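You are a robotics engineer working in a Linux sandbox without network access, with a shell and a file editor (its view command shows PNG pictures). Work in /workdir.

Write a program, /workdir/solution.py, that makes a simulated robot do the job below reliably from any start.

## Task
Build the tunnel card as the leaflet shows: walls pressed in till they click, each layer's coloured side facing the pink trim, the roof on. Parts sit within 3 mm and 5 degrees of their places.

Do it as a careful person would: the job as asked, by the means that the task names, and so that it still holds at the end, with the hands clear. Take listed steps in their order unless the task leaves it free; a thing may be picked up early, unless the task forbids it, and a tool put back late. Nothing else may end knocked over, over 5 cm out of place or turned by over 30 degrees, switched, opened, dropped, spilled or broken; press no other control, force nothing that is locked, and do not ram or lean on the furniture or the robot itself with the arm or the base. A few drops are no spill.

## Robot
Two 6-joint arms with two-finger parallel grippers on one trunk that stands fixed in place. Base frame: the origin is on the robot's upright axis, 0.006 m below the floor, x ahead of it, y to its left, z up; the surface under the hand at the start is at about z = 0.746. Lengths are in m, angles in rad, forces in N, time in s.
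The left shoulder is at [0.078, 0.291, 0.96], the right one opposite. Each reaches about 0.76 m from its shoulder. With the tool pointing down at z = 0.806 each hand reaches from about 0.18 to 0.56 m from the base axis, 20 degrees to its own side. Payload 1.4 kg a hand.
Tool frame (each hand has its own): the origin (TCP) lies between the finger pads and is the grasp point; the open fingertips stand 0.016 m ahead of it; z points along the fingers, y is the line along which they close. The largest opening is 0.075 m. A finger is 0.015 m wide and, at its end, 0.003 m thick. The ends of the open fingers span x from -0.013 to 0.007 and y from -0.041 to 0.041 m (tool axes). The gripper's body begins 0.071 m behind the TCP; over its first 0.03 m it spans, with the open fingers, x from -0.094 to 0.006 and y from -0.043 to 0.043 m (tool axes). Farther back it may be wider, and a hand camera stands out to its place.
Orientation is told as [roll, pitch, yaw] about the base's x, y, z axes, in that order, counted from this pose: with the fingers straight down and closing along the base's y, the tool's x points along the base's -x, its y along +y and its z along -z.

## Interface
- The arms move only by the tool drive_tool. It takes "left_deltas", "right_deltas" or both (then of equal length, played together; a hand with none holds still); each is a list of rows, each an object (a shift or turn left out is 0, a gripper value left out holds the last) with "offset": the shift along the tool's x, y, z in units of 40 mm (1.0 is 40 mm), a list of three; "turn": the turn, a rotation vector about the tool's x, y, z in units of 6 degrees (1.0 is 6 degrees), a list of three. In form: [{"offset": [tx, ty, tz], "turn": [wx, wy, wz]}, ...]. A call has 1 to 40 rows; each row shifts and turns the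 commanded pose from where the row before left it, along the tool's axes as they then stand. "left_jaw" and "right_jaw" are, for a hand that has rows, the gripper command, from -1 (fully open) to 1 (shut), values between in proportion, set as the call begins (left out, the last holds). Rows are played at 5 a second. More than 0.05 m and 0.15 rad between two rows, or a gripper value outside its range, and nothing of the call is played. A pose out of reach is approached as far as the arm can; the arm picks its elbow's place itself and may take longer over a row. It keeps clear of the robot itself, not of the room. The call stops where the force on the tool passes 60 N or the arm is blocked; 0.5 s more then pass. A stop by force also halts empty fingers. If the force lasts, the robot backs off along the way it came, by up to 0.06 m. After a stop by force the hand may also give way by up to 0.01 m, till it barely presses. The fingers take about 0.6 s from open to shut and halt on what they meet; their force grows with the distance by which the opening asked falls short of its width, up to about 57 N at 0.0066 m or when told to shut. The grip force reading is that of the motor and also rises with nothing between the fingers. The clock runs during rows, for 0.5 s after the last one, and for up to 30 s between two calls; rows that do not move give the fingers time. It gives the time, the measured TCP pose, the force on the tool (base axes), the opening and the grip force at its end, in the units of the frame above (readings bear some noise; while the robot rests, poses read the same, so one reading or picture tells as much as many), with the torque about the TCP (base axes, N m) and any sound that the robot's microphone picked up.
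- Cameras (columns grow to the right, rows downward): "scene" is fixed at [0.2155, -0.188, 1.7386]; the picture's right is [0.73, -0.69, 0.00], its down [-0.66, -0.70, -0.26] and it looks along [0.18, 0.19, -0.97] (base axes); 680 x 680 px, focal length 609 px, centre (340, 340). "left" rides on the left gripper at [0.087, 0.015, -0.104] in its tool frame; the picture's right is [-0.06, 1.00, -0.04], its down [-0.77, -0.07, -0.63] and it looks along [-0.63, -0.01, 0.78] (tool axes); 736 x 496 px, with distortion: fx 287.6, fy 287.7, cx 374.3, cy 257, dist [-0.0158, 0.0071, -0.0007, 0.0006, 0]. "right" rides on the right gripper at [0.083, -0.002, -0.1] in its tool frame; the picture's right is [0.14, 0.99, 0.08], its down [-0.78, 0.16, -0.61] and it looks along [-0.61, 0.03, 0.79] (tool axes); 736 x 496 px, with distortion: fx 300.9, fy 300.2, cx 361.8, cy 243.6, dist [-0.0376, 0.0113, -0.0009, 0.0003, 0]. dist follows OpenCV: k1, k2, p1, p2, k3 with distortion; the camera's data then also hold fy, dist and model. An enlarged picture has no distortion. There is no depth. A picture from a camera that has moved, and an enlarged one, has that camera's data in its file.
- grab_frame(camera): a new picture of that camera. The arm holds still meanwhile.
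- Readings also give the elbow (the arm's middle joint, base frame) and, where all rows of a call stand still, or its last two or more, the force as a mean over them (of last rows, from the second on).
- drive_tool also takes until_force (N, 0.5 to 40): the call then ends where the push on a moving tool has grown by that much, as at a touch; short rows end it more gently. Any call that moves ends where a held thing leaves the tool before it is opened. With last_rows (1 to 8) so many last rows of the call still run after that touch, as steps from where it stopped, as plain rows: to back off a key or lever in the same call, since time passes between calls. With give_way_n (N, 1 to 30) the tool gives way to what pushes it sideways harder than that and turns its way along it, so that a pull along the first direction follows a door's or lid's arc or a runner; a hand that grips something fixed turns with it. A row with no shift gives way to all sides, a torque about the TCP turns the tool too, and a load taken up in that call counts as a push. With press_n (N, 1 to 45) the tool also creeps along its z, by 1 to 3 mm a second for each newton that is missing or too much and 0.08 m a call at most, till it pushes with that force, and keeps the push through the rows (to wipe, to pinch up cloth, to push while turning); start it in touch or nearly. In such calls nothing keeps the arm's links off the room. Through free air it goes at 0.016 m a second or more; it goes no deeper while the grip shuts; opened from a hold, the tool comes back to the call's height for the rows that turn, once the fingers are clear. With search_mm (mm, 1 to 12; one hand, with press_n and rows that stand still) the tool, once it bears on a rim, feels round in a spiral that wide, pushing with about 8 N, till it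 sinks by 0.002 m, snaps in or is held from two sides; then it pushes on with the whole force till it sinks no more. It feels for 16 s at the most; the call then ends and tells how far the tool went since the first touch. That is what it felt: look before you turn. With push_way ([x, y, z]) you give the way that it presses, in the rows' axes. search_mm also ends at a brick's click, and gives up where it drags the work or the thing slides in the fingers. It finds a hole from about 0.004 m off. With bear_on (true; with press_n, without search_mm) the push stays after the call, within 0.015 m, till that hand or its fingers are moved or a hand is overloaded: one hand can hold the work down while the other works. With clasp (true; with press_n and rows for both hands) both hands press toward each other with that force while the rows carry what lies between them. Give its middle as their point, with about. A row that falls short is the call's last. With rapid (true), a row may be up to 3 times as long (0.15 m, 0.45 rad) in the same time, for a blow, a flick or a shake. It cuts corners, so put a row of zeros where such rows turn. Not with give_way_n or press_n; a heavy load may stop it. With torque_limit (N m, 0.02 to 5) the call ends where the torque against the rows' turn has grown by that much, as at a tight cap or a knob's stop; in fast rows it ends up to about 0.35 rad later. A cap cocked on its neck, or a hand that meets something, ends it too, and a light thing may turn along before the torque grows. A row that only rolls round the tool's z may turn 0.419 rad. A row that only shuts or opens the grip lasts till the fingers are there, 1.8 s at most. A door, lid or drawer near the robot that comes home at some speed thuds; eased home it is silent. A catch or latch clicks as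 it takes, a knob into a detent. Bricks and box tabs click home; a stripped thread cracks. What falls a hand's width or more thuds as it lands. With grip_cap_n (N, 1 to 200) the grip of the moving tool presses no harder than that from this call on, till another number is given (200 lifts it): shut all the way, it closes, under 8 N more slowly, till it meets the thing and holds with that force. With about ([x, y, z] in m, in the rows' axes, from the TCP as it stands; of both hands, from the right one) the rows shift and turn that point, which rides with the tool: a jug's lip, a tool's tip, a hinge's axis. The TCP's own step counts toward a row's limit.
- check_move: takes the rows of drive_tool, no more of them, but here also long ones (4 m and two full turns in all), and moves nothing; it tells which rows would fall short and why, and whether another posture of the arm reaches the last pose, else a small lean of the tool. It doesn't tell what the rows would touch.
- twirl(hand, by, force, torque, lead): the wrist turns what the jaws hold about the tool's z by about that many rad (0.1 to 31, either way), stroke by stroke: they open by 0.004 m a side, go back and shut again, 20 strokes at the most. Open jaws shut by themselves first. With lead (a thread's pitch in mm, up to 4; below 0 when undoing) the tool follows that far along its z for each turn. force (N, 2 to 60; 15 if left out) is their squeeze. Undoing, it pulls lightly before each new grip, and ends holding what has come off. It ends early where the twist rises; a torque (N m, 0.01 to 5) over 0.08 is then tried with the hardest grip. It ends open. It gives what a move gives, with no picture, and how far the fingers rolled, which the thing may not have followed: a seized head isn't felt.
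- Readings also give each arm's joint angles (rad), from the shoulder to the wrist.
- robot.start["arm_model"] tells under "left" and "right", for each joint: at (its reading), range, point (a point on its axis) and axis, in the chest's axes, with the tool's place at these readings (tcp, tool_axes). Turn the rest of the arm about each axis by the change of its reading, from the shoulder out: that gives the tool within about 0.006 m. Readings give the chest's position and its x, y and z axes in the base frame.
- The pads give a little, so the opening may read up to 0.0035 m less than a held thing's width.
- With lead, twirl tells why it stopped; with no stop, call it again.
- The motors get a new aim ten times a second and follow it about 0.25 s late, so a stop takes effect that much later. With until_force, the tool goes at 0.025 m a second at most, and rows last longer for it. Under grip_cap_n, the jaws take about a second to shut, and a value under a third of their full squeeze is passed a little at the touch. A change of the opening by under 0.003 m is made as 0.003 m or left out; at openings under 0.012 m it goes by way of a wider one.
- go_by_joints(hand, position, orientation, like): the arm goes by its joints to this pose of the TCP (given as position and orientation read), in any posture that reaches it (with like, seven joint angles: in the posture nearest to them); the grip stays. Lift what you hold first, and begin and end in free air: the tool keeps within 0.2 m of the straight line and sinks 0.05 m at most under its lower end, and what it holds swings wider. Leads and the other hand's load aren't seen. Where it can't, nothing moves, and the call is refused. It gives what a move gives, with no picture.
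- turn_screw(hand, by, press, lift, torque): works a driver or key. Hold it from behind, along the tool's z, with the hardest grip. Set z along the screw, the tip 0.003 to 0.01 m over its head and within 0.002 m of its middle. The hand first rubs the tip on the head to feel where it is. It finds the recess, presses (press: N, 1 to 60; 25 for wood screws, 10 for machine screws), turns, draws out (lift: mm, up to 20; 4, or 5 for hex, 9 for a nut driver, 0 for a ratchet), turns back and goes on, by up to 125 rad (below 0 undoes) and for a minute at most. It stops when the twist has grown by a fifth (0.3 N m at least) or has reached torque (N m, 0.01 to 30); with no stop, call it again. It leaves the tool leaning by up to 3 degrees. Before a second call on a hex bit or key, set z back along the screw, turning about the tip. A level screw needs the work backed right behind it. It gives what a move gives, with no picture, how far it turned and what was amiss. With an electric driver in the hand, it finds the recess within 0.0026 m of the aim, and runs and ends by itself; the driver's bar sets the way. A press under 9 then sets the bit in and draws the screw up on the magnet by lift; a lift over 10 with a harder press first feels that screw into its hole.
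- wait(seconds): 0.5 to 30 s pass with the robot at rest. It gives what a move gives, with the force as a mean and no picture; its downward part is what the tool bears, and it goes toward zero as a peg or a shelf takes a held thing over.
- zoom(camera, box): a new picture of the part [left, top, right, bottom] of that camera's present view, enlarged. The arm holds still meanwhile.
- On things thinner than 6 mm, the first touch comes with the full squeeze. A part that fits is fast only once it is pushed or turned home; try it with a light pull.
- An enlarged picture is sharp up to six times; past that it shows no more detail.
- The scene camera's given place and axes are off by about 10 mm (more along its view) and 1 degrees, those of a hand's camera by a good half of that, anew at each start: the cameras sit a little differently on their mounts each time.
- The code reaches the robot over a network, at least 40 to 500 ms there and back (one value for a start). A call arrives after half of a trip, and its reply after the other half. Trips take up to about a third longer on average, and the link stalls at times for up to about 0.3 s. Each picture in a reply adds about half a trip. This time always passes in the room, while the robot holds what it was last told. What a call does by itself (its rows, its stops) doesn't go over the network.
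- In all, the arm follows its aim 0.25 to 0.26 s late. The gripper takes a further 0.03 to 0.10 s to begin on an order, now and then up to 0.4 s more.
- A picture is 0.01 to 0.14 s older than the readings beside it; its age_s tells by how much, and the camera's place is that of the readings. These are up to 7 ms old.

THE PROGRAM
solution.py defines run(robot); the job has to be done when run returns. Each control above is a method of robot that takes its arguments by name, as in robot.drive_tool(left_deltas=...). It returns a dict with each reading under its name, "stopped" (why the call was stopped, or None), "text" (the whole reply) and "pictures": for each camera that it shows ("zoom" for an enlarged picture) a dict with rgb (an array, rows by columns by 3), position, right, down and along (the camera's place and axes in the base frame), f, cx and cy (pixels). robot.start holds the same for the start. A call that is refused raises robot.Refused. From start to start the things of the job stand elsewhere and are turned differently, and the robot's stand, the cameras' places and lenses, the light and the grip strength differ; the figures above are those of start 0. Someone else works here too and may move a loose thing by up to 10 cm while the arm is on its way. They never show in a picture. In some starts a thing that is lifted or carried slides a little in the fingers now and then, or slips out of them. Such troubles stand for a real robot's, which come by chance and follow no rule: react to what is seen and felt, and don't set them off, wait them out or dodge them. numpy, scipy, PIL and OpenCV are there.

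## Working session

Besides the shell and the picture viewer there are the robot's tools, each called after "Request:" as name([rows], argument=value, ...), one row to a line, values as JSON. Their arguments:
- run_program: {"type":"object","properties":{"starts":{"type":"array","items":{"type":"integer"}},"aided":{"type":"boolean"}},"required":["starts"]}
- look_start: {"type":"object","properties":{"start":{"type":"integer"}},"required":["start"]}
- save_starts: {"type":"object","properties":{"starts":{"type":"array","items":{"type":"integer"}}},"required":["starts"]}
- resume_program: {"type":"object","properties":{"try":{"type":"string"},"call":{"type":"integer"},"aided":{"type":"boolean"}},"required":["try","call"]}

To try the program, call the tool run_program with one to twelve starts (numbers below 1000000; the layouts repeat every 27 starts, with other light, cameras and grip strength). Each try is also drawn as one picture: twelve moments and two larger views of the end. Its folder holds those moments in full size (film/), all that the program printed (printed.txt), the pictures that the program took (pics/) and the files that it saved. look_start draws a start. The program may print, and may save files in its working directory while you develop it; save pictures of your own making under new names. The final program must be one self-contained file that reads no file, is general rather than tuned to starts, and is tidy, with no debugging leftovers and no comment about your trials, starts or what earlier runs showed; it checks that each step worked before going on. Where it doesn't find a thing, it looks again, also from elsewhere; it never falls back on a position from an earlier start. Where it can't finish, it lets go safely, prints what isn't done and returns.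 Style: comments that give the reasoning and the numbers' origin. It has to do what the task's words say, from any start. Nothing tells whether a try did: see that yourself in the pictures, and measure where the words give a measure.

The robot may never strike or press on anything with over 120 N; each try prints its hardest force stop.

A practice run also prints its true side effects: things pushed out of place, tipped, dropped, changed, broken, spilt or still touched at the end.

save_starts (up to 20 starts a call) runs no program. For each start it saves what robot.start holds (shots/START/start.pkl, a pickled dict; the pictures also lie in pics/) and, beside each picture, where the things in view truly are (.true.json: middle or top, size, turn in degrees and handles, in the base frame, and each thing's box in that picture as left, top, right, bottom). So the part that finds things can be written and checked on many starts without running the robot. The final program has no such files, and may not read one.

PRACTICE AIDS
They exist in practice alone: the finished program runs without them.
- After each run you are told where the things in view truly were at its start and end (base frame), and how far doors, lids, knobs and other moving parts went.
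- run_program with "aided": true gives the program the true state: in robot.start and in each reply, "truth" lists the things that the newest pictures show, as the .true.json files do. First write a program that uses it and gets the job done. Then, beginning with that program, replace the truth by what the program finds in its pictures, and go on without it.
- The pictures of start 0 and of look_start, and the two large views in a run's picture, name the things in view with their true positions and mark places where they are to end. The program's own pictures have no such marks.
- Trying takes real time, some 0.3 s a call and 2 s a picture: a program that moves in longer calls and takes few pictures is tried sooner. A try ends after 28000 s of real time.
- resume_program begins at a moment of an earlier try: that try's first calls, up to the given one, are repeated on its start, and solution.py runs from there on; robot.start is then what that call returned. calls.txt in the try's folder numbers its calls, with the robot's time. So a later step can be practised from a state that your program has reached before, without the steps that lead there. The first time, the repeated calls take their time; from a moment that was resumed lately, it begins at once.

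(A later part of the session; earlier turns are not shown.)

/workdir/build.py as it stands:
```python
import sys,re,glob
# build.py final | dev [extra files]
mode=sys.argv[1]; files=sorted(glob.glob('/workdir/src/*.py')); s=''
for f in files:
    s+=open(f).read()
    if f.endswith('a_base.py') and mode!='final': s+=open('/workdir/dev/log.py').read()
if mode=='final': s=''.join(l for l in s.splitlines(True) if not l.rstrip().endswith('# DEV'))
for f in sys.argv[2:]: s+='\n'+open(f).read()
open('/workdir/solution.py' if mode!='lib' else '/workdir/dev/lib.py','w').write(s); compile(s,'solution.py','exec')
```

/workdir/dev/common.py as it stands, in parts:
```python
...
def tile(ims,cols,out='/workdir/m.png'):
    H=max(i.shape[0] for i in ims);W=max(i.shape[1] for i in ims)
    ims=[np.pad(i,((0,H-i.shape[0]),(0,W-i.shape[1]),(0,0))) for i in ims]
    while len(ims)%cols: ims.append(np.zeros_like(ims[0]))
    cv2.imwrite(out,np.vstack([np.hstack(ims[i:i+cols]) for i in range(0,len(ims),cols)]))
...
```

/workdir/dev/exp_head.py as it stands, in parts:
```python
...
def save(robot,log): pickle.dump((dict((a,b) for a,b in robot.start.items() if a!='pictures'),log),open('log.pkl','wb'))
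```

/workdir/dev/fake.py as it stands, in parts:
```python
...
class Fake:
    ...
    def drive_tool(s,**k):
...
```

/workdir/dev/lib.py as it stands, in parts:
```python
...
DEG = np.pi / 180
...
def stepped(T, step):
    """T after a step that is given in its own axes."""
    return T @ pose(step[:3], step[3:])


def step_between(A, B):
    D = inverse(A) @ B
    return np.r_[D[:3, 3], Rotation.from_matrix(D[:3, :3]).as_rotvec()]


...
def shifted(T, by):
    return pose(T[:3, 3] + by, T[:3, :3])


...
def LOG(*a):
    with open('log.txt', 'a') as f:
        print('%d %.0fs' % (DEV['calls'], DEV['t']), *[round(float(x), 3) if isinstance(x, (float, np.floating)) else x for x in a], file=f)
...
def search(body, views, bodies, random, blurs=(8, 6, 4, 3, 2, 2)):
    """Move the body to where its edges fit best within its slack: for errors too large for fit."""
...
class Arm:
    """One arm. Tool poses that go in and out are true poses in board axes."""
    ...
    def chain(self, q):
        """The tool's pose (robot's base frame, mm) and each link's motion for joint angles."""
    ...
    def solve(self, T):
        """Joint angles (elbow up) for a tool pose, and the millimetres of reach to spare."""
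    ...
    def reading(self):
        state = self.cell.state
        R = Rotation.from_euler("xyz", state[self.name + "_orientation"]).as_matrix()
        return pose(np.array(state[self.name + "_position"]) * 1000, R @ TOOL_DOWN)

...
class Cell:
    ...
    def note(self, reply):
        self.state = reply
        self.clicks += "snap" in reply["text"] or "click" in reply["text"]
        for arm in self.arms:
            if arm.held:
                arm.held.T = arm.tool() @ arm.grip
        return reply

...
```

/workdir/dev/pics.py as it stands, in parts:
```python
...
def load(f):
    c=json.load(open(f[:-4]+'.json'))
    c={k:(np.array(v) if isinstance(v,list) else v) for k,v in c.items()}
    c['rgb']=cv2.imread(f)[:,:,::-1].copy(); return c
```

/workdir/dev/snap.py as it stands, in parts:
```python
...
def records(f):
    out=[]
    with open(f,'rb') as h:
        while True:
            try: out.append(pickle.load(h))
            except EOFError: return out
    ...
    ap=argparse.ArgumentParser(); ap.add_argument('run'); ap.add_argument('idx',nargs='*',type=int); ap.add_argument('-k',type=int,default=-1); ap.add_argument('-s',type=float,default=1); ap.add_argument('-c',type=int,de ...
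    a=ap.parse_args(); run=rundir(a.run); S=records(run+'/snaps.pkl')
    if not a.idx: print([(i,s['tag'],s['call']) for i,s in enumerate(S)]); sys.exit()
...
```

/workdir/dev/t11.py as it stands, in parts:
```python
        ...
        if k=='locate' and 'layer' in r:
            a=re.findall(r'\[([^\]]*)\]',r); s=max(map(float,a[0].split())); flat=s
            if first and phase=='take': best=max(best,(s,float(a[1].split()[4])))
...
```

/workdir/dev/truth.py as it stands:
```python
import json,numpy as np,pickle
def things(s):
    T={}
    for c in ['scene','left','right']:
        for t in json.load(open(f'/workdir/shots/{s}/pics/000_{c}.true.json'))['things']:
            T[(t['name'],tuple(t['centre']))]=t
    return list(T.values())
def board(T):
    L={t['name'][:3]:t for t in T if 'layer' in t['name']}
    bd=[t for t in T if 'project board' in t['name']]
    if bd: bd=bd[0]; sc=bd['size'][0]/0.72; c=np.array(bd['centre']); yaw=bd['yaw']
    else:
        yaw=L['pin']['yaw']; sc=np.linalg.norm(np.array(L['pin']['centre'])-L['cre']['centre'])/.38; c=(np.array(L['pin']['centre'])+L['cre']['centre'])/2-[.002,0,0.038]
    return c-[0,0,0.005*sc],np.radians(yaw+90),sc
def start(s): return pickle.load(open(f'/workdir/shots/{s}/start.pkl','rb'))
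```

```bash
cd /workdir/dev && cat plot.py | head -30; cat > j1.py <<'E'
from snap import *
from lib import *
import truth
class C: pass
def arms(st):
    c=C(); c.robot=C(); c.robot.start=st; c.state=st
    return c,{n:Arm(c,n) for n in ('left','right')}
rows=[]
st0=truth.start(0)
for run in sorted(glob.glob('/workdir/runs/055_start*'))+sorted(glob.glob('/workdir/runs/047_start*')):
    calls=records(run+'/calls.pkl'); S=records(run+'/states.pkl')
    pecks={int(l.split()[0]) for l in open(run+'/log.txt') if ' peck ' in l}
    c,A=arms(st0); cmd={n:S[0][1]['arms'][i]['command'] for i,n in enumerate(A)}; prev={}
    for i,name,k,o in calls:
        if name!='drive_tool': continue
        if o['stopped'] or 'out of reach' in o['text']: break
        n='left' if 'left_deltas' in k else 'right'; a=A[n]; c.state=o
        for r in k[n+'_deltas']: cmd[n]=stepped(cmd[n],np.r_[np.array(r['offset'])*40,np.array(r['turn'])*6*DEG])
        qc=a.solve(cmd[n])[0]; q=a.solve(a.reading())[0]
        if n in prev: rows.append(np.r_[int(run.split('start')[1]),n=='right',i,i in pecks,len(k[n+'_deltas']),prev[n][0],prev[n][1],qc,q,o[n+'_force'],o[n+'_wrist_torque'],prev[n][2]])
        prev[n]=(qc,q,np.r_[o[n+'_force'],o[n+'_wrist_torque']])
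np.save('/tmp/j.npy',np.array(rows)); print(len(rows))
R=np.array(rows); m=(R[:,0]==99)&(R[:,2]>=272)&(R[:,2]<=288)
np.set_printoptions(precision=1,suppress=True,linewidth=200)
for r in R[m]: print(int(r[2]),int(r[4]),'dc',(r[17:23]-r[5:11])*1000,'dq',(r[23:29]-r[11:17])*1000,'lag',(r[17:23]-r[23:29])*1000)
print(calls[30][3])
E
python3 j1.py | cut -c1-900
```

```text
import cv2,numpy as np
COL=[(200,0,0),(0,0,220),(0,150,0),(0,160,200),(180,0,180),(100,100,100),(200,160,0)]
def plot(panels,out='/workdir/m.png',W=1300,H=150,x=None):
    ims=[]
    for title,series in panels:
        im=np.full((H,W,3),255,np.uint8)
        al=np.concatenate([np.asarray(s,float).ravel() for s in series]); lo,hi=np.nanmin(al),np.nanmax(al)
        if hi-lo<1e-9: hi=lo+1
        Y=lambda v:int(H-8-(v-lo)/(hi-lo)*(H-16))
        step=10**np.floor(np.log10((hi-lo)/2)); 
        if (hi-lo)/step>10: step*=5
        elif (hi-lo)/step>6: step*=2
        for v in np.arange(np.ceil(lo/step)*step,hi,step):
            cv2.line(im,(50,Y(v)),(W,Y(v)),(225,225,225),1); cv2.putText(im,'%g'%round(v,6),(2,Y(v)+4),0,0.38,(0,0,0),1)
        for k,s in enumerate(series):
            xs=np.arange(len(s)) if x is None else np.asarray(x)
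            X=50+(xs-xs[0])/(xs[-1]-xs[0])*(W-55)
            pts=[(int(a),Y(b)) for a,b in zip(X,s) if np.isfinite(b)]
            cv2.polylines(im,[np.array(pts)],False,COL[k%7],1,cv2.LINE_AA)
            for p in pts: cv2.circle(im,p,1,COL[k%7],-1)
        cv2.putText(im,title,(55,14),0,0.5,(0,0,0),1); im[-1]=0; ims.append(im)
    cv2.imwrite(out,np.vstack(ims))
5702
273 5 dc [ -1.7  -0.5  73.9 -80.8   3.5   8.8] dq [ -1.1   3.4  68.1 -74.8   1.1   8.9] lag [ 3.2  4.9 -8.6 -0.7  6.7  5.2]
276 3 dc [ -0.3   4.5   7.8 -15.6  -0.1   2.7] dq [-0.2  4.2 -0.1 -4.2  1.4 -0.6] lag [  3.1   5.2  -0.8 -12.1   5.2   8.5]
277 2 dc [ -0.2   1.4   5.8 -10.5  -1.    3.1] dq [  1.    1.5  17.  -24.3   0.9   7.6] lag [  1.8   5.2 -11.9   1.7   3.3   4. ]
278 2 dc [-0.9  1.  -1.4  1.2 -1.7 -2.1] dq [ 0.1  1.8 -2.7  3.4 -1.4 -1.4] lag [  0.9   4.4 -10.6  -0.5   3.    3.3]
279 2 dc [-0.9 -0.2  0.9 -1.6 -0.7 -1.1] dq [-1.1  0.3 -1.2  0.8  0.  -0.4] lag [ 1.   3.9 -8.5 -2.9  2.3  2.6]
280 2 dc [-0.2  0.3  6.1 -7.2 -0.7 -0.8] dq [ -0.5  -0.8   6.2 -16.6   0.4   2.1] lag [ 1.3  5.  -8.6  6.5  1.1 -0.4]
281 2 dc [ 0.1  0.2 -2.6  9.4 -1.  -2.3] dq [ 1.1 -3.4  2.8  1.4 -0.2  1.8] lag [  0.3   8.6 -13.9  14.4   0.3  -4.6]
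282 2 dc [-0.6  2.4 -6.2 10.3 -0.9 -3.7] dq [-2.1  2.1 -6.5  8.1 -2.2 -2.6] lag [  1.8   8.8 -13.7  16.6   1.7  -5.7]
283 2 dc [ 0.8  0.7 -2.9  6.   0.7 -1.8] dq [ 0.6 -0.2 -0.3  1.   2.5 -0.2] lag [  2.    9.7 -16.3  21.6  -0.2  -7.3]
284 2 dc [ 0.4  1.5  2.6 -0.6 -1.1 -1.7] dq [ -1.2   9.7 -14.4  22.   -2.8  -8.2] lag [ 3.6  1.5  0.7 -1.   1.5 -0.7]
285 2 dc [ 0.4 -0.9  8.3 -9.9  0.2  1.2] dq [ 1.1  0.6  1.6 -0.6  1.9  0.6] lag [  2.9   0.1   7.4 -10.3  -0.2  -0.1]
286 2 dc [  0.2  -0.8   8.4 -10.4  -0.2   1.1] dq [-1.1  1.   0.3 -3.  -1.9 -0.6] lag [  4.2  -1.7  15.5 -17.7   1.6   1.6]
287 2 dc [ 0.4 -0.9  8.4 -9.9  0.2  1.2] dq [  3.3  -3.6  25.8 -38.5   1.6   1.3] lag [ 1.3  0.9 -1.9 10.9  0.2  1.5]
288 2 dc [-0.2  0.1  5.6 -4.9 -0.1  1. ] dq [-0.7 -2.9 10.7 -8.9 -2.3 -1.2] lag [ 1.7  3.9 -7.  14.9  2.5  3.7]
{'stopped': None, 'text': "time: 62.4\nleft_position: [0.4842, 0.3765, 0.8304]\nleft_orientation: [-0.028, -0.224, 0.157]\nleft_force: [-3.5, -0.7, 0.8]\nleft_wrist_torque: [0.0, -0.06, -0.01]\nleft_opening: 0.0323\nleft_grasp_force: 0.1\nleft_joint angles: [-0.188, 0.677, 0.0, 1.503, 0.738, 1.534, -0.031]\nleft_elbow: [0.2421, 0.335, 1.1659]\nright_position: [0.2876, -0.2889, 0.9883]\nright_orientation: [-0.007, -0.249, 0.527]\nright_force: [2.9, 0.9, 1.7]\nright_wrist_torque: [0.05, 0.0, -0.02]\nright_opening: 0.075\nright_grasp_force: 0.1\nright_joint angles: [0.056, -0.229, 0.0, 1.979, 1.164, 1.464, -0.457]\nright_elbow: [0.02, -0.3019, 1.2169]\nleft joints allow a turn about the tool's z of: [2.094, -2.094]\nchest position: [0.0001, 0.0, 0.96]\nchest axes: [[1.0, 0.0, 0.0], [0.0, 1.0, 0.0], [0.0, 0.0, 1.0]]", 'time': 62.4, 'left_position': [0.4842, 0.3765, 0.8304], 'left_orientation
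```

```bash
cd /workdir/dev && cat > j2.py <<'E'
from snap import *
from lib import *
import truth
class C: pass
st=truth.start(0); c=C(); c.robot=C(); c.robot.start=st; c.state=st; A=[Arm(c,n) for n in ('left','right')]
R=np.load('/tmp/j.npy'); R=R[R[:,3]==1]
def tau(a,q,w):
    T,p,ax,ld=a.chain(q); J=np.c_[np.cross(ax,(T[:3,3]-p)/1000),ax]; return -J@w,ld
TL=[tau(A[int(r[1])],r[23:29],r[29:35]) for r in R]; tq=np.array([t[0] for t in TL]); ld=np.array([t[1] for t in TL])
lag=(R[:,17:23]-R[:,23:29])*1000; pre=(R[:,17:23]-R[:,11:17])*1000; dq=(R[:,23:29]-R[:,11:17])*1000
def sc(x,y,lx,ly,t):
    im=np.full((300,300,3),255,np.uint8); cv2.line(im,(150,0),(150,300),(200,)*3); cv2.line(im,(0,150),(300,150),(200,)*3); cv2.line(im,(0,300),(300,0),(200,)*3)
    for a,b,s in zip(x,y,R[:,1]): cv2.circle(im,(int(150+a/lx*150),int(150-b/ly*150)),1,(200,0,0) if s else (0,0,220),-1)
    cv2.putText(im,f'{t} x+-{lx} y+-{ly}',(3,12),0,.42,(0,0,0),1); im[-1]=im[:,-1]=0; return im
ims=[sc(tq[:,j],lag[:,j],(4,4,4,.3,.3,.3)[j],25,f'j{j} tau/lag') for j in range(5)]+[sc(pre[:,j],dq[:,j],25,25,f'j{j} pre/dq') for j in range(5)]
tile(ims,5); print(len(R))
E
python3 j2.py
```

```text
2004
```

View /workdir/m.png

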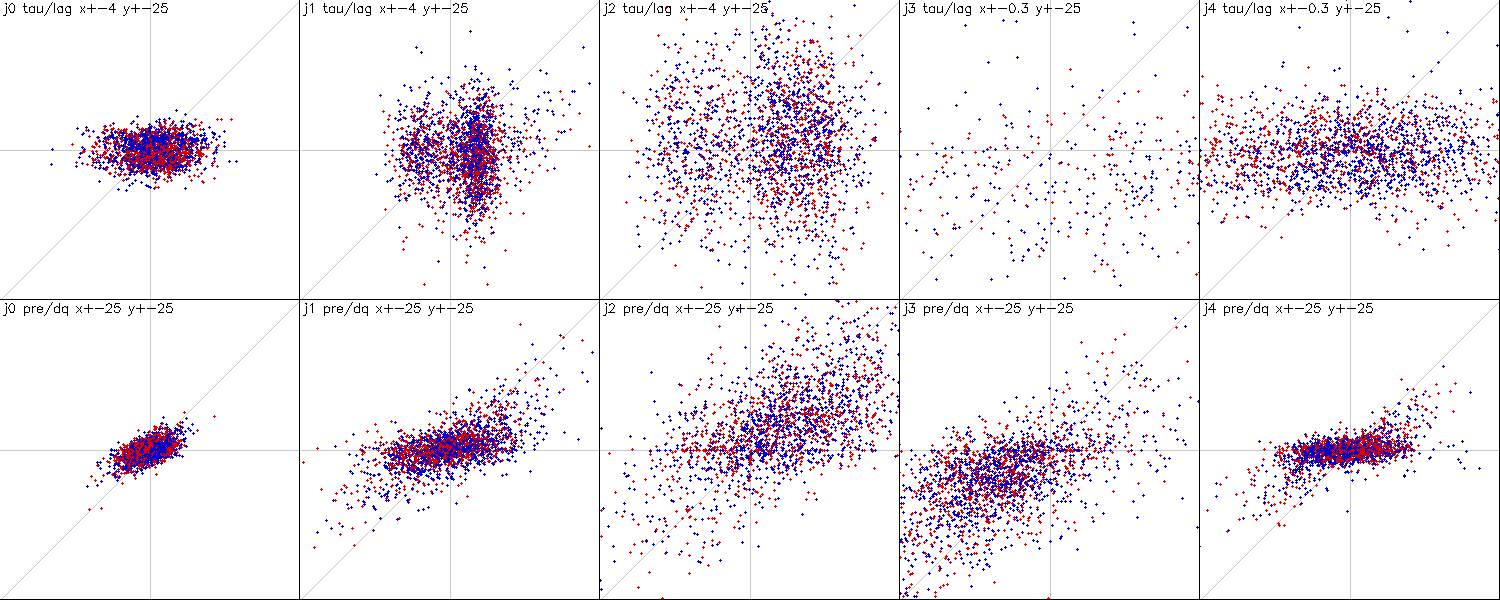

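```bash
cd /workdir/dev && cat x1.py | head -30; cat resume.py; cat > j3.py <<'E'
from snap import *
from lib import *
import truth
class C: pass
st=truth.start(0); c=C(); c.robot=C(); c.robot.start=st; c.state=st; A=[Arm(c,n) for n in ('left','right')]
R=np.load('/tmp/j.npy'); R=R[R[:,3]==1]
def W(a,q0,q1):
    T0,T1=a.chain(q0)[0],a.chain(q1)[0]; s=step_between(T0,T1); return (s.reshape(2,3)@T0[:3,:3].T).ravel()*[1,1,1,1000,1000,1000]
dc=np.array([W(A[int(r[1])],r[5:11],r[17:23]) for r in R]); dq=np.array([W(A[int(r[1])],r[11:17],r[23:29]) for r in R]); dF=R[:,29:35]-R[:,35:41]
e=dq-dc; print('std e',e.std(0),'mad',np.median(abs(e),0)*1.48); print('corr e,dF',[round(np.corrcoef(e[:,i],dF[:,i])[0,1],2) for i in range(6)])
print('corr e,dc',[round(np.corrcoef(e[:,i],dc[:,i])[0,1],2) for i in range(6)])
k=np.where((R[1:,2]==R[:-1,2]+1))[0]; print('lag1',[round(np.corrcoef(e[k,i],e[k+1,i])[0,1],2) for i in range(6)])
print(np.corrcoef(e.T))
ej=((R[:,23:29]-R[:,11:17])-(R[:,17:23]-R[:,5:11]))*1000; print('joint e',ej.std(0)); print(np.corrcoef(ej.T))
# predictability
X=np.c_[dc[k+1],dc[k],e[k],R[k+1,35:41],np.ones(len(k))]; Y=e[k+1]; B=np.linalg.lstsq(X,Y,rcond=None)[0]; print('res',(Y-X@B).std(0),Y.std(0)); print(B[:,:3].T)
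E
python3 j3.py
```

```text
def band(w):
    s=Shape()
    for x in (-1.47,1.47): s.edge((x,-w,0),(x,w,0),UP,(np.sign(x),0,0))
    s.box(0,0,2.94,2*w,-12,0); return s.done()
def prof(cell, part, tag):
    part.T = cell.seat(part)
    views = list(close_ups(cell, part).values())
    measure_tunnel(cell, views); part.expect(cell.seat(part), 1, 1); refine(cell, views, part); z = SIX(inverse(cell.seat(part)) @ part.T); part.T = cell.seat(part)
    others = [b for b in cell.bodies() if b is not part]; out=[]
    for y in range(-48, 49, 12):
        b = Body(part.T, band(7), 'band'); b.expect(part.T @ pose((1, y, LAYER_HEIGHT)), (1.3, 0.01, .1), (0.1, 0.1, 3))
        f = locate(b, views, others + [b], cell.random, 0.9, 3); out.append((f, step_between(b.expected, b.T)[0] + 1))
    w = [carry(inverse(cell.base.T) @ p.T, 105 * UP) for p in cell.built()[:2]]
    print(tag, ' '.join('%4.1f' % x if f > .5 else '  ? ' for f, x in out), 'base', SIX(cell.base.T)[[0, 1, 5]].round(1), 'span %.1f' % (w[0] - w[1])[1], z[[1, 2, 3]].round(1))
    SNAP('prof', views, cell.bodies())
def trial(cell):
    part = next(p for p in cell.parts if not p.placed); arm = part.arm
    def at(x, y, z, tilt=20):
        tip = pose(turn=pointing(tilt, -90 * arm.side)) @ pose((-5.3, 0, -16.3))
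        return seat @ shifted(tip, (x, -y * arm.side, LAYER_HEIGHT + z))
    arm.set_jaws(8)
    seat = cell.seat(part)
    print([SIX(inverse(cell.base.T @ p.place) @ p.T).round(1) for p in cell.parts[:2]])
    cell.travel(arm, at(0.3, 43, 20)); arm.move(at(.3, 43, 7), pace=6); cell.glance(arm); arm.settle(at(.3, 43, 3), .7)
    for z in (1.5, 0, -1.5, -3.5, -6):
        arm.move(at(.3, 43, z), nudge=True)
        if arm.pushed(): return print('landed')
    arm.settle(at(1.2, 43, -7), .7)
    arm.set_jaws(0)
    for z in (0, 4, 12, 40, 75, 105):
# resume.py RUN CALL exp.py : solution.py = dev build + state before call CALL+1 + exp.py's trial(cell)
from snap import *
import base64,zlib,truth
run=rundir(sys.argv[1]); call=int(sys.argv[2]); s=dict(records(run+'/states.pkl'))[call]
pics={c:load(run+'/pics/000_%s.png'%c) for c in ('left','right','scene')}
for d in pics.values(): d['rgb']=d['rgb']*0
blob=base64.b64encode(zlib.compress(pickle.dumps((s,pics,truth.start(0)['arm_model'])))).decode()
open('/tmp/res.py','w').write(open(sys.argv[3]).read()+'''
def run(robot):
    import base64, zlib
    s, pics, model = pickle.loads(zlib.decompress(base64.b64decode("%s")))
    robot = Spy(robot); robot.start = dict(robot.start, pictures=pics, arm_model=model); DEV['calls'] = %d
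    cell = DEV['cell'] = Cell(robot); RESTORE(cell, s)
    try: trial(cell)
    except Exception: LOG(traceback.format_exc()); print(traceback.format_exc()[-300:])
'''%(blob,call))
subprocess.run(['python3','/workdir/build.py','dev','/tmp/res.py'])
std e [0.61 0.47 1.15 2.15 2.98 1.89] mad [0.52 0.43 1.07 1.69 2.54 1.63]
corr e,dF [np.float64(-0.32), np.float64(-0.16), np.float64(0.07), np.float64(0.07), np.float64(0.2), np.float64(0.07)]
corr e,dc [np.float64(0.17), np.float64(0.06), np.float64(0.08), np.float64(-0.19), np.float64(-0.08), np.float64(-0.13)]
lag1 [np.float64(-0.11), np.float64(-0.13), np.float64(-0.18), np.float64(0.22), np.float64(0.13), np.float64(0.12)]
[[ 1.   -0.03  0.51  0.   -0.58 -0.02]
 [-0.03  1.   -0.05  0.29 -0.01  0.24]
 [ 0.51 -0.05  1.    0.   -0.41 -0.02]
 [ 0.    0.29  0.    1.   -0.04  0.1 ]
 [-0.58 -0.01 -0.41 -0.04  1.    0.  ]
 [-0.02  0.24 -0.02  0.1   0.    1.  ]]
joint e [1.08 2.78 6.72 6.21 2.08 2.43]
[[ 1.   -0.14  0.09 -0.08  0.53  0.27]
 [-0.14  1.   -0.76  0.69 -0.11 -0.29]
 [ 0.09 -0.76  1.   -0.9   0.04  0.25]
 [-0.08  0.69 -0.9   1.   -0.01 -0.32]
 [ 0.53 -0.11  0.04 -0.01  1.    0.27]
 [ 0.27 -0.29  0.25 -0.32  0.27  1.  ]]
res [0.55 0.43 0.98 1.96 2.66 1.71] [0.59 0.46 1.12 2.08 2.87 1.82]
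[[ 0.4  -0.06  0.07  0.04  0.05  0.01  0.13  0.04  0.03 -0.03 -0.    0.   -0.04 -0.08 -0.05  0.02 -0.03  0.   -0.01 -0.01  0.01  0.19  1.67 -0.33  0.12]
 [-0.02 -0.07  0.   -0.05 -0.01 -0.03  0.03  0.16  0.01 -0.01  0.01 -0.01  0.   -0.24 -0.01  0.02 -0.   -0.02 -0.    0.    0.03 -0.65 -0.06 -0.73  0.02]
 [ 1.58 -0.14 -0.28  0.03  0.12  0.03 -0.11 -0.01  0.18 -0.03 -0.   -0.01  0.25 -0.11 -0.17  0.05 -0.05  0.02  0.03 -0.   -0.08  1.23  0.56 -1.23  0.03]]
```

```bash
cd /workdir/dev && cat > x1.py <<'E'
def trial(cell):
    arm = next(a for a in cell.arms if a.held)
    def go(d, n=1, z=1, **k):
        s = arm.command[:3, :3].T @ np.array(d, float)
        rows = [{"offset": (s / 40).tolist()}] * n + [{"offset": [0, 0, 0]}] * z
        cell.note(cell.robot.drive_tool(**{arm.name + '_deltas': rows}, **k)); arm.command = shifted(arm.command, n * np.array(d, float))
        LOG('J', d, n, z, (arm.reading() - arm.command)[:3, 3].round(1), (np.delete(cell.state[arm.name + '_joint angles'], 2) * 1000).astype(int), cell.state[arm.name + '_force'], cell.state[arm.name + '_wrist_torque'])
    go((0, 0, 2), 5)
    for i in range(6): go((0, 0, 0))
    for i in range(4): go((0, 0, 0), 8)
    for i in range(16): go((0, 0, -.3))
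    for i in range(8): go((0, 0, -1))
    for i in range(4): go((0, 0, -.3), 10)
    for i in range(10): go((-.3, 0, 0))
    for i in range(10): go((.3, 0, 0))
    for i in range(5): go((0, 0, 2), 4); go((0, 0, -2), 4)
E
python3 resume.py 055_99 272 x1.py
```

```text
(no output)
```

Request:
resume_program(try="runs/055_start99", call=272)

```text
start 99: the program ran to its end; ended at 481 s after 69 calls; force stops 0; side effects: tunnel tulip is still touched; picture: runs/056_start99/film.png
truly, at the start (base frame, m): orange sky layer middle [0.459, -0.114, 0.798], turned -85.0 degrees; purple hill layer middle [0.588, 0.261, 0.791], turned -85.0 degrees; teal tree layer middle [0.423, 0.246, 0.794], turned -85.0 degrees; pink tulip layer middle [0.541, -0.106, 0.797], turned -85.0 degrees; cream window layer middle [0.502, 0.253, 0.799], turned -85.0 degrees; tunnel card roof middle [0.625, -0.15, 0.769], turned 97.0 degrees; white grooved wall middle [0.511, 0.373, 0.806], turned 95.0 degrees; white grooved wall middle [0.524, -0.204, 0.806], turned 82.0 degrees; tunnel card base middle [0.521, 0.073, 0.761], turned -85.0 degrees; blue project board middle [0.519, 0.073, 0.76], turned -85.0 degrees
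truly, at the end (base frame, m): orange sky layer middle [0.518, 0.072, 0.81], turned -84.0 degrees; purple hill layer middle [0.508, 0.071, 0.803], turned -84.0 degrees; teal tree layer middle [0.501, 0.07, 0.805], turned -85.0 degrees; pink tulip layer middle [0.488, 0.066, 0.909], turned -84.0 degrees; cream window layer middle [0.468, 0.249, 0.799], turned -84.0 degrees; tunnel card roof middle [0.599, -0.152, 0.769], turned 98.0 degrees; white grooved wall middle [0.493, 0.13, 0.809], turned 96.0 degrees; white grooved wall middle [0.505, 0.01, 0.809], turned 96.0 degrees; tunnel card base middle [0.491, 0.069, 0.761], turned -84.0 degrees; blue project board middle [0.49, 0.07, 0.76], turned -84.0 degrees; tunnel card leaflet middle [0.79, 0.147, 0.881], turned -83.0 degrees
```

```bash
cd /workdir && grep " J " $(ls -d runs/056*)/log.txt | cut -d' ' -f2,4- | sed -E 's/ +/ /g; s/[(),]//g'
```

```text
397s 0 0 2 5 1 [ 0.7 -0.4 0.9] [ 531 750 1022 689 661 -820] [-8.6 -4.4 -2.1] [0.07 -0.07 0.03]
398s 0 0 0 1 1 [ 0.7 -0.4 1. ] [ 531 750 1022 689 661 -820] [-8.6 -3.3 -2.0] [0.04 -0.06 0.05]
399s 0 0 0 1 1 [ 0.7 -0.4 1. ] [ 531 750 1022 689 661 -820] [-8.6 -3.8 -2.4] [0.06 -0.09 0.03]
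400s 0 0 0 1 1 [ 0.7 -0.4 1. ] [ 531 750 1022 689 661 -820] [-8.0 -3.7 -2.1] [0.04 -0.08 0.05]
400s 0 0 0 1 1 [ 0.7 -0.4 1. ] [ 531 750 1022 689 661 -820] [-7.1 -3.6 -1.9] [0.01 -0.09 0.08]
402s 0 0 0 1 1 [ 0.7 -0.4 1. ] [ 531 750 1022 689 661 -820] [-7.6 -3.7 -2.1] [0.03 -0.04 0.05]
402s 0 0 0 1 1 [ 0.7 -0.4 1. ] [ 531 750 1022 689 661 -820] [-8.1 -3.5 -2.4] [0.02 -0.06 0.05]
405s 0 0 0 8 1 [ 0.7 -0.4 1. ] [ 531 750 1022 689 661 -820] [-8.3 -4.3 -2.0] [0.05 -0.09 0.04]
407s 0 0 0 8 1 [ 0.7 -0.4 1. ] [ 531 750 1022 689 661 -820] [-8.0 -3.9 -1.5] [0.05 -0.05 0.04]
410s 0 0 0 8 1 [ 0.7 -0.4 1. ] [ 531 750 1022 689 661 -820] [-7.3 -3.8 -1.9] [0.04 -0.06 0.03]
412s 0 0 0 8 1 [ 0.7 -0.4 1. ] [ 531 750 1022 689 661 -820] [-7.5 -3.4 -1.4] [0.07 -0.07 0.07]
413s 0 0 -0.3 1 1 [ 0.7 -0.4 1.3] [ 531 750 1022 689 661 -820] [-7.4 -2.7 -1.9] [0.01 -0.06 0.03]
414s 0 0 -0.3 1 1 [ 0.7 -0.4 1.6] [ 531 750 1022 689 661 -820] [-7.1 -2.8 -1.5] [0.05 -0.08 0.04]
415s 0 0 -0.3 1 1 [ 0.7 -0.4 1.9] [ 531 750 1022 689 661 -820] [-8.7 -3.7 -2.0] [0.04 -0.06 0.05]
416s 0 0 -0.3 1 1 [ 1. -0.9 2. ] [ 529 750 1022 689 661 -820] [-1.5 -0.6 1.2] [0.02 -0.05 0.01]
417s 0 0 -0.3 1 1 [-0.5 -1.3 -0.5] [ 531 749 1031 689 661 -819] [3.7 2.1 1.4] [0.01 0.01 0.05]
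418s 0 0 -0.3 1 1 [-0.1 -1.4 -0.2] [ 529 750 1031 689 661 -819] [-6.9 -3.3 -0.7] [-0.02 0.0 0.02]
419s 0 0 -0.3 1 1 [-0.5 -1.3 0.1] [ 531 750 1031 689 661 -819] [1.7 1.1 1.3] [0.06 0.03 0.01]
420s 0 0 -0.3 1 1 [-0.5 -1.3 0.4] [ 531 750 1031 689 661 -819] [1.0 1.0 1.3] [0.03 0.01 0.02]
421s 0 0 -0.3 1 1 [-0.5 -1.3 0.7] [ 531 750 1031 689 661 -819] [2.3 0.7 1.9] [0.04 0.01 0.07]
422s 0 0 -0.3 1 1 [-0.2 -1.5 0.7] [ 529 750 1031 688 661 -819] [-1.2 -1.2 1.3] [0.01 0.0 0.06]
422s 0 0 -0.3 1 1 [-0.2 -1.5 1. ] [ 529 750 1031 688 661 -819] [-1.7 -0.6 1.1] [0.02 -0.03 0.02]
424s 0 0 -0.3 1 1 [-0.2 -1.5 1.3] [ 529 750 1031 688 661 -819] [-2.0 -0.3 1.2] [-0.01 0.01 0.02]
424s 0 0 -0.3 1 1 [-0.2 -1.9 0.7] [ 529 750 1035 686 661 -819] [0.8 -0.3 2.2] [0.03 0.02 0.02]
425s 0 0 -0.3 1 1 [-0.2 -1.9 1. ] [ 529 750 1035 686 661 -819] [-0.6 0.0 2.3] [0.0 0.04 0.03]
426s 0 0 -0.3 1 1 [-0.2 -1.9 1.3] [ 529 750 1035 686 661 -819] [-0.5 0.2 2.1] [-0.01 0.01 0.01]
428s 0 0 -0.3 1 1 [-0.1 -2.1 0.3] [ 529 750 1040 684 661 -819] [-0.1 0.2 2.6] [0.0 0.04 0.05]
428s 0 0 -1 1 1 [-0.3 -2.4 0.3] [ 529 750 1044 682 661 -819] [1.4 0.5 1.9] [-0.04 0.04 0.01]
429s 0 0 -1 1 1 [-0.6 -2.2 -0.4] [ 529 750 1051 674 661 -819] [3.7 1.6 1.0] [-0.03 0.06 0.01]
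430s 0 0 -1 1 1 [-0.1 -2.3 -0.3] [ 529 752 1051 674 661 -819] [-5.6 -3.0 -0.4] [-0.03 0.04 0.06]
431s 0 0 -1 1 1 [-0.3 -2.4 -0.5] [ 529 750 1058 667 661 -819] [2.9 1.0 1.7] [0.04 0.08 0.05]
432s 0 0 -1 1 1 [-0.4 -2.6 -0.5] [ 527 750 1059 665 661 -819] [2.9 1.2 1.9] [0.01 0.06 0.0]
433s 0 0 -1 1 1 [-0.3 -1.9 0.6] [ 529 752 1059 663 661 -819] [0.1 -0.3 1.0] [0.0 0.08 0.03]
434s 0 0 -1 1 1 [-0.5 -1.8 0.1] [ 529 752 1063 660 661 -819] [-5.5 -2.5 -1.1] [-0.01 0.05 0.04]
435s 0 0 -1 1 1 [-0.6 -2.1 -1. ] [ 529 752 1072 653 661 -819] [3.1 1.8 1.4] [0.0 0.01 0.0]
438s 0 0 -0.3 10 1 [-0.2 -2.6 -1.8] [ 527 752 1086 639 661 -819] [-1.1 0.1 -0.5] [0.0 0.06 0.0]
441s 0 0 -0.3 10 1 [-0.6 -2.9 -2.1] [ 527 754 1096 630 661 -819] [5.5 2.3 0.6] [-0.01 0.08 0.03]
443s 0 0 -0.3 10 1 [-0.2 -3.6 -2.5] [ 527 754 1108 620 661 -819] [5.1 3.1 0.8] [-0.02 0.09 0.02]
446s 0 0 -0.3 10 1 [-0.2 -3.6 -2.6] [ 525 756 1119 607 661 -819] [5.5 2.0 1.2] [0.0 0.06 -0.02]
447s -0.3 0 0 1 1 [ 0.1 -3.6 -2.6] [ 525 756 1119 607 661 -819] [5.6 2.9 1.1] [-0.05 0.07 0.0]
448s -0.3 0 0 1 1 [ 0.4 -3.6 -2.6] [ 525 756 1119 607 661 -819] [6.5 2.8 1.1] [-0.02 0.05 0.01]
449s -0.3 0 0 1 1 [ 0.7 -4. -3.6] [ 525 756 1122 606 661 -819] [6.5 3.2 1.3] [-0.01 0.07 -0.02]
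450s -0.3 0 0 1 1 [ 1. -4. -3.6] [ 525 756 1122 606 661 -819] [5.2 3.1 1.7] [0.0 0.06 -0.02]
451s -0.3 0 0 1 1 [ 1.3 -4. -3.6] [ 525 756 1122 606 661 -819] [6.5 3.8 1.7] [-0.03 0.01 -0.02]
452s -0.3 0 0 1 1 [ 1.1 -4.9 -3.7] [ 524 750 1131 602 661 -819] [7.4 3.0 0.1] [0.0 0.06 -0.04]
453s -0.3 0 0 1 1 [ 1.4 -4.9 -3.7] [ 524 750 1131 602 661 -819] [8.0 3.8 0.1] [-0.04 0.06 -0.01]
454s -0.3 0 0 1 1 [ 0.9 -5.1 -3.8] [ 525 747 1136 600 661 -819] [7.9 3.3 1.1] [-0.02 0.06 -0.02]
455s -0.3 0 0 1 1 [ 0.6 -4.4 -4.1] [ 527 745 1141 595 661 -819] [7.9 4.5 0.9] [-0.03 0.04 -0.01]
456s -0.3 0 0 1 1 [ 0.9 -4.4 -4.1] [ 527 745 1141 595 661 -819] [8.3 2.8 1.3] [-0.02 0.06 -0.02]
457s 0.3 0 0 1 1 [ 0.6 -4.4 -4.1] [ 527 745 1141 595 661 -819] [8.5 4.2 0.5] [-0.03 0.05 0.02]
458s 0.3 0 0 1 1 [ 0.1 -4.1 -4.3] [ 527 745 1141 595 661 -819] [0.4 0.1 -0.3] [-0.02 0.07 0.0]
459s 0.3 0 0 1 1 [ 0.9 -3.8 -2.7] [ 527 747 1136 595 661 -819] [-4.4 -1.6 -2.1] [0.01 0.04 -0.01]
460s 0.3 0 0 1 1 [ 0.9 -4.1 -2.4] [ 525 747 1134 595 661 -819] [-3.8 -1.4 -0.9] [0.03 0.0 0.0]
461s 0.3 0 0 1 1 [ 0.6 -4.1 -2.4] [ 525 747 1134 595 661 -819] [-4.2 -2.3 -1.9] [0.01 0.03 0.0]
462s 0.3 0 0 1 1 [ 1.7 -4.3 -0.7] [ 524 747 1131 595 661 -819] [-7.0 -3.8 -1.8] [0.0 0.0 -0.04]
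463s 0.3 0 0 1 1 [ 1.1 -4. -0.6] [ 525 747 1131 595 661 -819] [-5.1 -1.3 -0.2] [0.01 -0.04 -0.03]
464s 0.3 0 0 1 1 [ 1.8 -3.8 -0.2] [ 525 749 1124 597 661 -819] [-7.7 -4.3 -0.9] [0.02 0.01 0.0]
465s 0.3 0 0 1 1 [ 1.5 -3.8 -0.2] [ 525 749 1124 597 661 -819] [-8.0 -2.7 -1.8] [0.02 -0.01 -0.03]
466s 0.3 0 0 1 1 [ 1.2 -3.8 -0.2] [ 525 749 1124 597 661 -819] [-7.5 -3.3 -1.7] [0.04 -0.02 -0.02]
467s 0 0 2 4 1 [ 1.9 -3.3 -1.8] [ 525 752 1094 625 661 -819] [2.3 1.2 1.1] [0.01 -0.04 -0.04]
469s 0 0 -2 4 1 [ 0.9 -3.8 -0.9] [ 525 754 1117 607 661 -819] [1.9 -0.5 1.0] [-0.02 0.05 0.0]
470s 0 0 2 4 1 [ 1.3 -4.2 -3.5] [ 524 752 1098 627 661 -819] [-4.0 -1.0 -2.2] [0.05 -0.01 0.0]
472s 0 0 -2 4 1 [-0.7 -4.9 -4.9] [ 525 752 1131 602 661 -819] [7.4 4.0 0.3] [-0.05 0.09 -0.03]
473s 0 0 2 4 1 [ 1.3 -4. -2.8] [ 524 750 1096 627 661 -819] [-5.9 -1.5 -2.4] [0.03 -0.05 0.01]
475s 0 0 -2 4 1 [ 0. -4.4 -1.8] [ 524 752 1121 609 661 -819] [4.2 2.6 1.4] [-0.04 0.06 0.01]
477s 0 0 2 4 1 [ 2.2 -4.1 -0. ] [ 524 750 1089 632 661 -820] [-4.3 -0.9 -1.7] [0.02 -0.01 -0.05]
478s 0 0 -2 4 1 [ 0.7 -4.7 -1.3] [ 524 754 1117 609 661 -820] [1.7 1.7 1.5] [-0.06 0.08 -0.02]
480s 0 0 2 4 1 [ 0.9 -3.7 -2.9] [ 525 750 1098 627 661 -820] [-0.3 0.2 -2.0] [0.01 -0.06 -0.01]
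481s 0 0 -2 4 1 [ 0.5 -4.7 -1.8] [ 524 754 1119 609 661 -820] [3.0 1.3 1.5] [-0.06 0.09 -0.01]
```

```bash
cd /workdir && python3 build.py dev
cd dev && cat > b0.py <<'E'
# collect all layer watches
from snap import *
out=[]
for run in sorted(glob.glob('/workdir/runs/055_start*'))+sorted(glob.glob('/workdir/runs/047_start*'))+sorted(glob.glob('/workdir/runs/039_start*')):
    S=records(run+'/snaps.pkl'); L=open(run+'/log.txt').read().split('\n')
    for i,s in enumerate(S):
        if s['tag'].startswith('watch') and 'layer' in s['tag']:
            ll=[l for l in L if l.startswith('%d '%s['call'])]
            w=[l for l in ll if ' watch ' in l][0]; flat=[max(map(float,re.search(r'\[([^\]]*)\]',l).group(1).split())) for l in ll if 'locate' in l and 'layer' in l]
            after=any(l.startswith('%d '%(s['call']-2)) and ' peck ' in l for l in L); IN=any(' IN ' in l for l in ll)
            out.append((run,i,s['call'],s['tag'][6:9],max(flat),float(w.split()[5]),after,IN))
pickle.dump(out,open('/tmp/w.pkl','wb')); print(len(out))
for o in out:
    if o[4]<0.6 or (o[6] and not o[7]): print(o[0][14:].replace('start',''),*o[1:6],'peck' if o[6] else '','IN' if o[7] else '',end=' | ')
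E
python3 b0.py; cat replay.py | head -40
```

```text
570
055_101 34 212 pin 0.35 0.28 peck  | 055_103 38 313 pin 0.43 0.339 peck  | 055_89 38 300 cre 0.51 0.488   | 055_89 39 302 cre 0.39 0.734   | 055_89 40 305 cre 0.4 0.77   | 055_89 41 321 cre 0.4 0.525 peck  | 055_89 42 325 cre 0.41 0.472   | 055_89 43 331 cre 0.51 0.591   | 055_89 44 334 cre 0.43 0.437   | 055_89 45 340 cre 0.49 0.55   | 055_89 46 342 cre 0.48 0.813   | 055_89 47 345 cre 0.56 0.552   | 055_89 48 351 cre 0.51 0.49   | 055_89 49 353 cre 0.45 0.481   | 055_89 50 359 cre 0.5 0.563   | 055_89 51 361 cre 0.45 0.517   | 055_92 24 147 pur 0.38 0.321 peck  | 055_92 26 167 pur 0.4 0.329 peck  | 055_99 30 237 tea 0.4 0.833   | 055_99 37 290 pin 0.43 0.4 peck  | 047_68 32 262 tea 0.53 0.705   | 047_68 40 324 pin 0.34 0.299 peck  | 047_68 42 344 pin 0.42 0.332 peck  | 039_22 37 286 pin 0.43 0.829   | 039_22 45 353 cre 0.5 0.789  IN | 039_23 30 211 tea 0.44 0.666 peck IN | 039_24 23 159 pur 0.52 0.488   | 039_24 24 161 pur 0.48 0.435   | 039_40 34 206 pin 0.29 0.432 peck  | 039_46 41 279 cre 0.28 0.353 peck  | # replay.py RUN : rerun the run's own program offline on its recorded replies, writing states.pkl (for old runs)
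from snap import *
import truth,os
run=rundir(sys.argv[1]); C=records(run+'/calls.pkl'); n=int(sys.argv[1].split('_')[1]); st=truth.start(n)
os.makedirs('/tmp/rp',exist_ok=True); os.chdir('/tmp/rp'); G={}; exec(open(run+'/solution.py').read(),G); out=open(run+'/states.pkl','wb')
class R:
    start=st; i=0
    def __getattr__(s,name):
        def call(**k):
            pickle.dump((s.i,lib.STATE(cell)),out); out.flush()
            c=C[s.i]; s.i+=1; assert c[1]==name,(s.i,name); o=dict(c[3])
            if name in('zoom','grab_frame'): o['pictures']={'zoom' if name=='zoom' else k['camera']:load(picfile(run,'%d_'%c[0]))}
            return o
        return call
cell=G['Cell'](R()); G['build'](cell)
```

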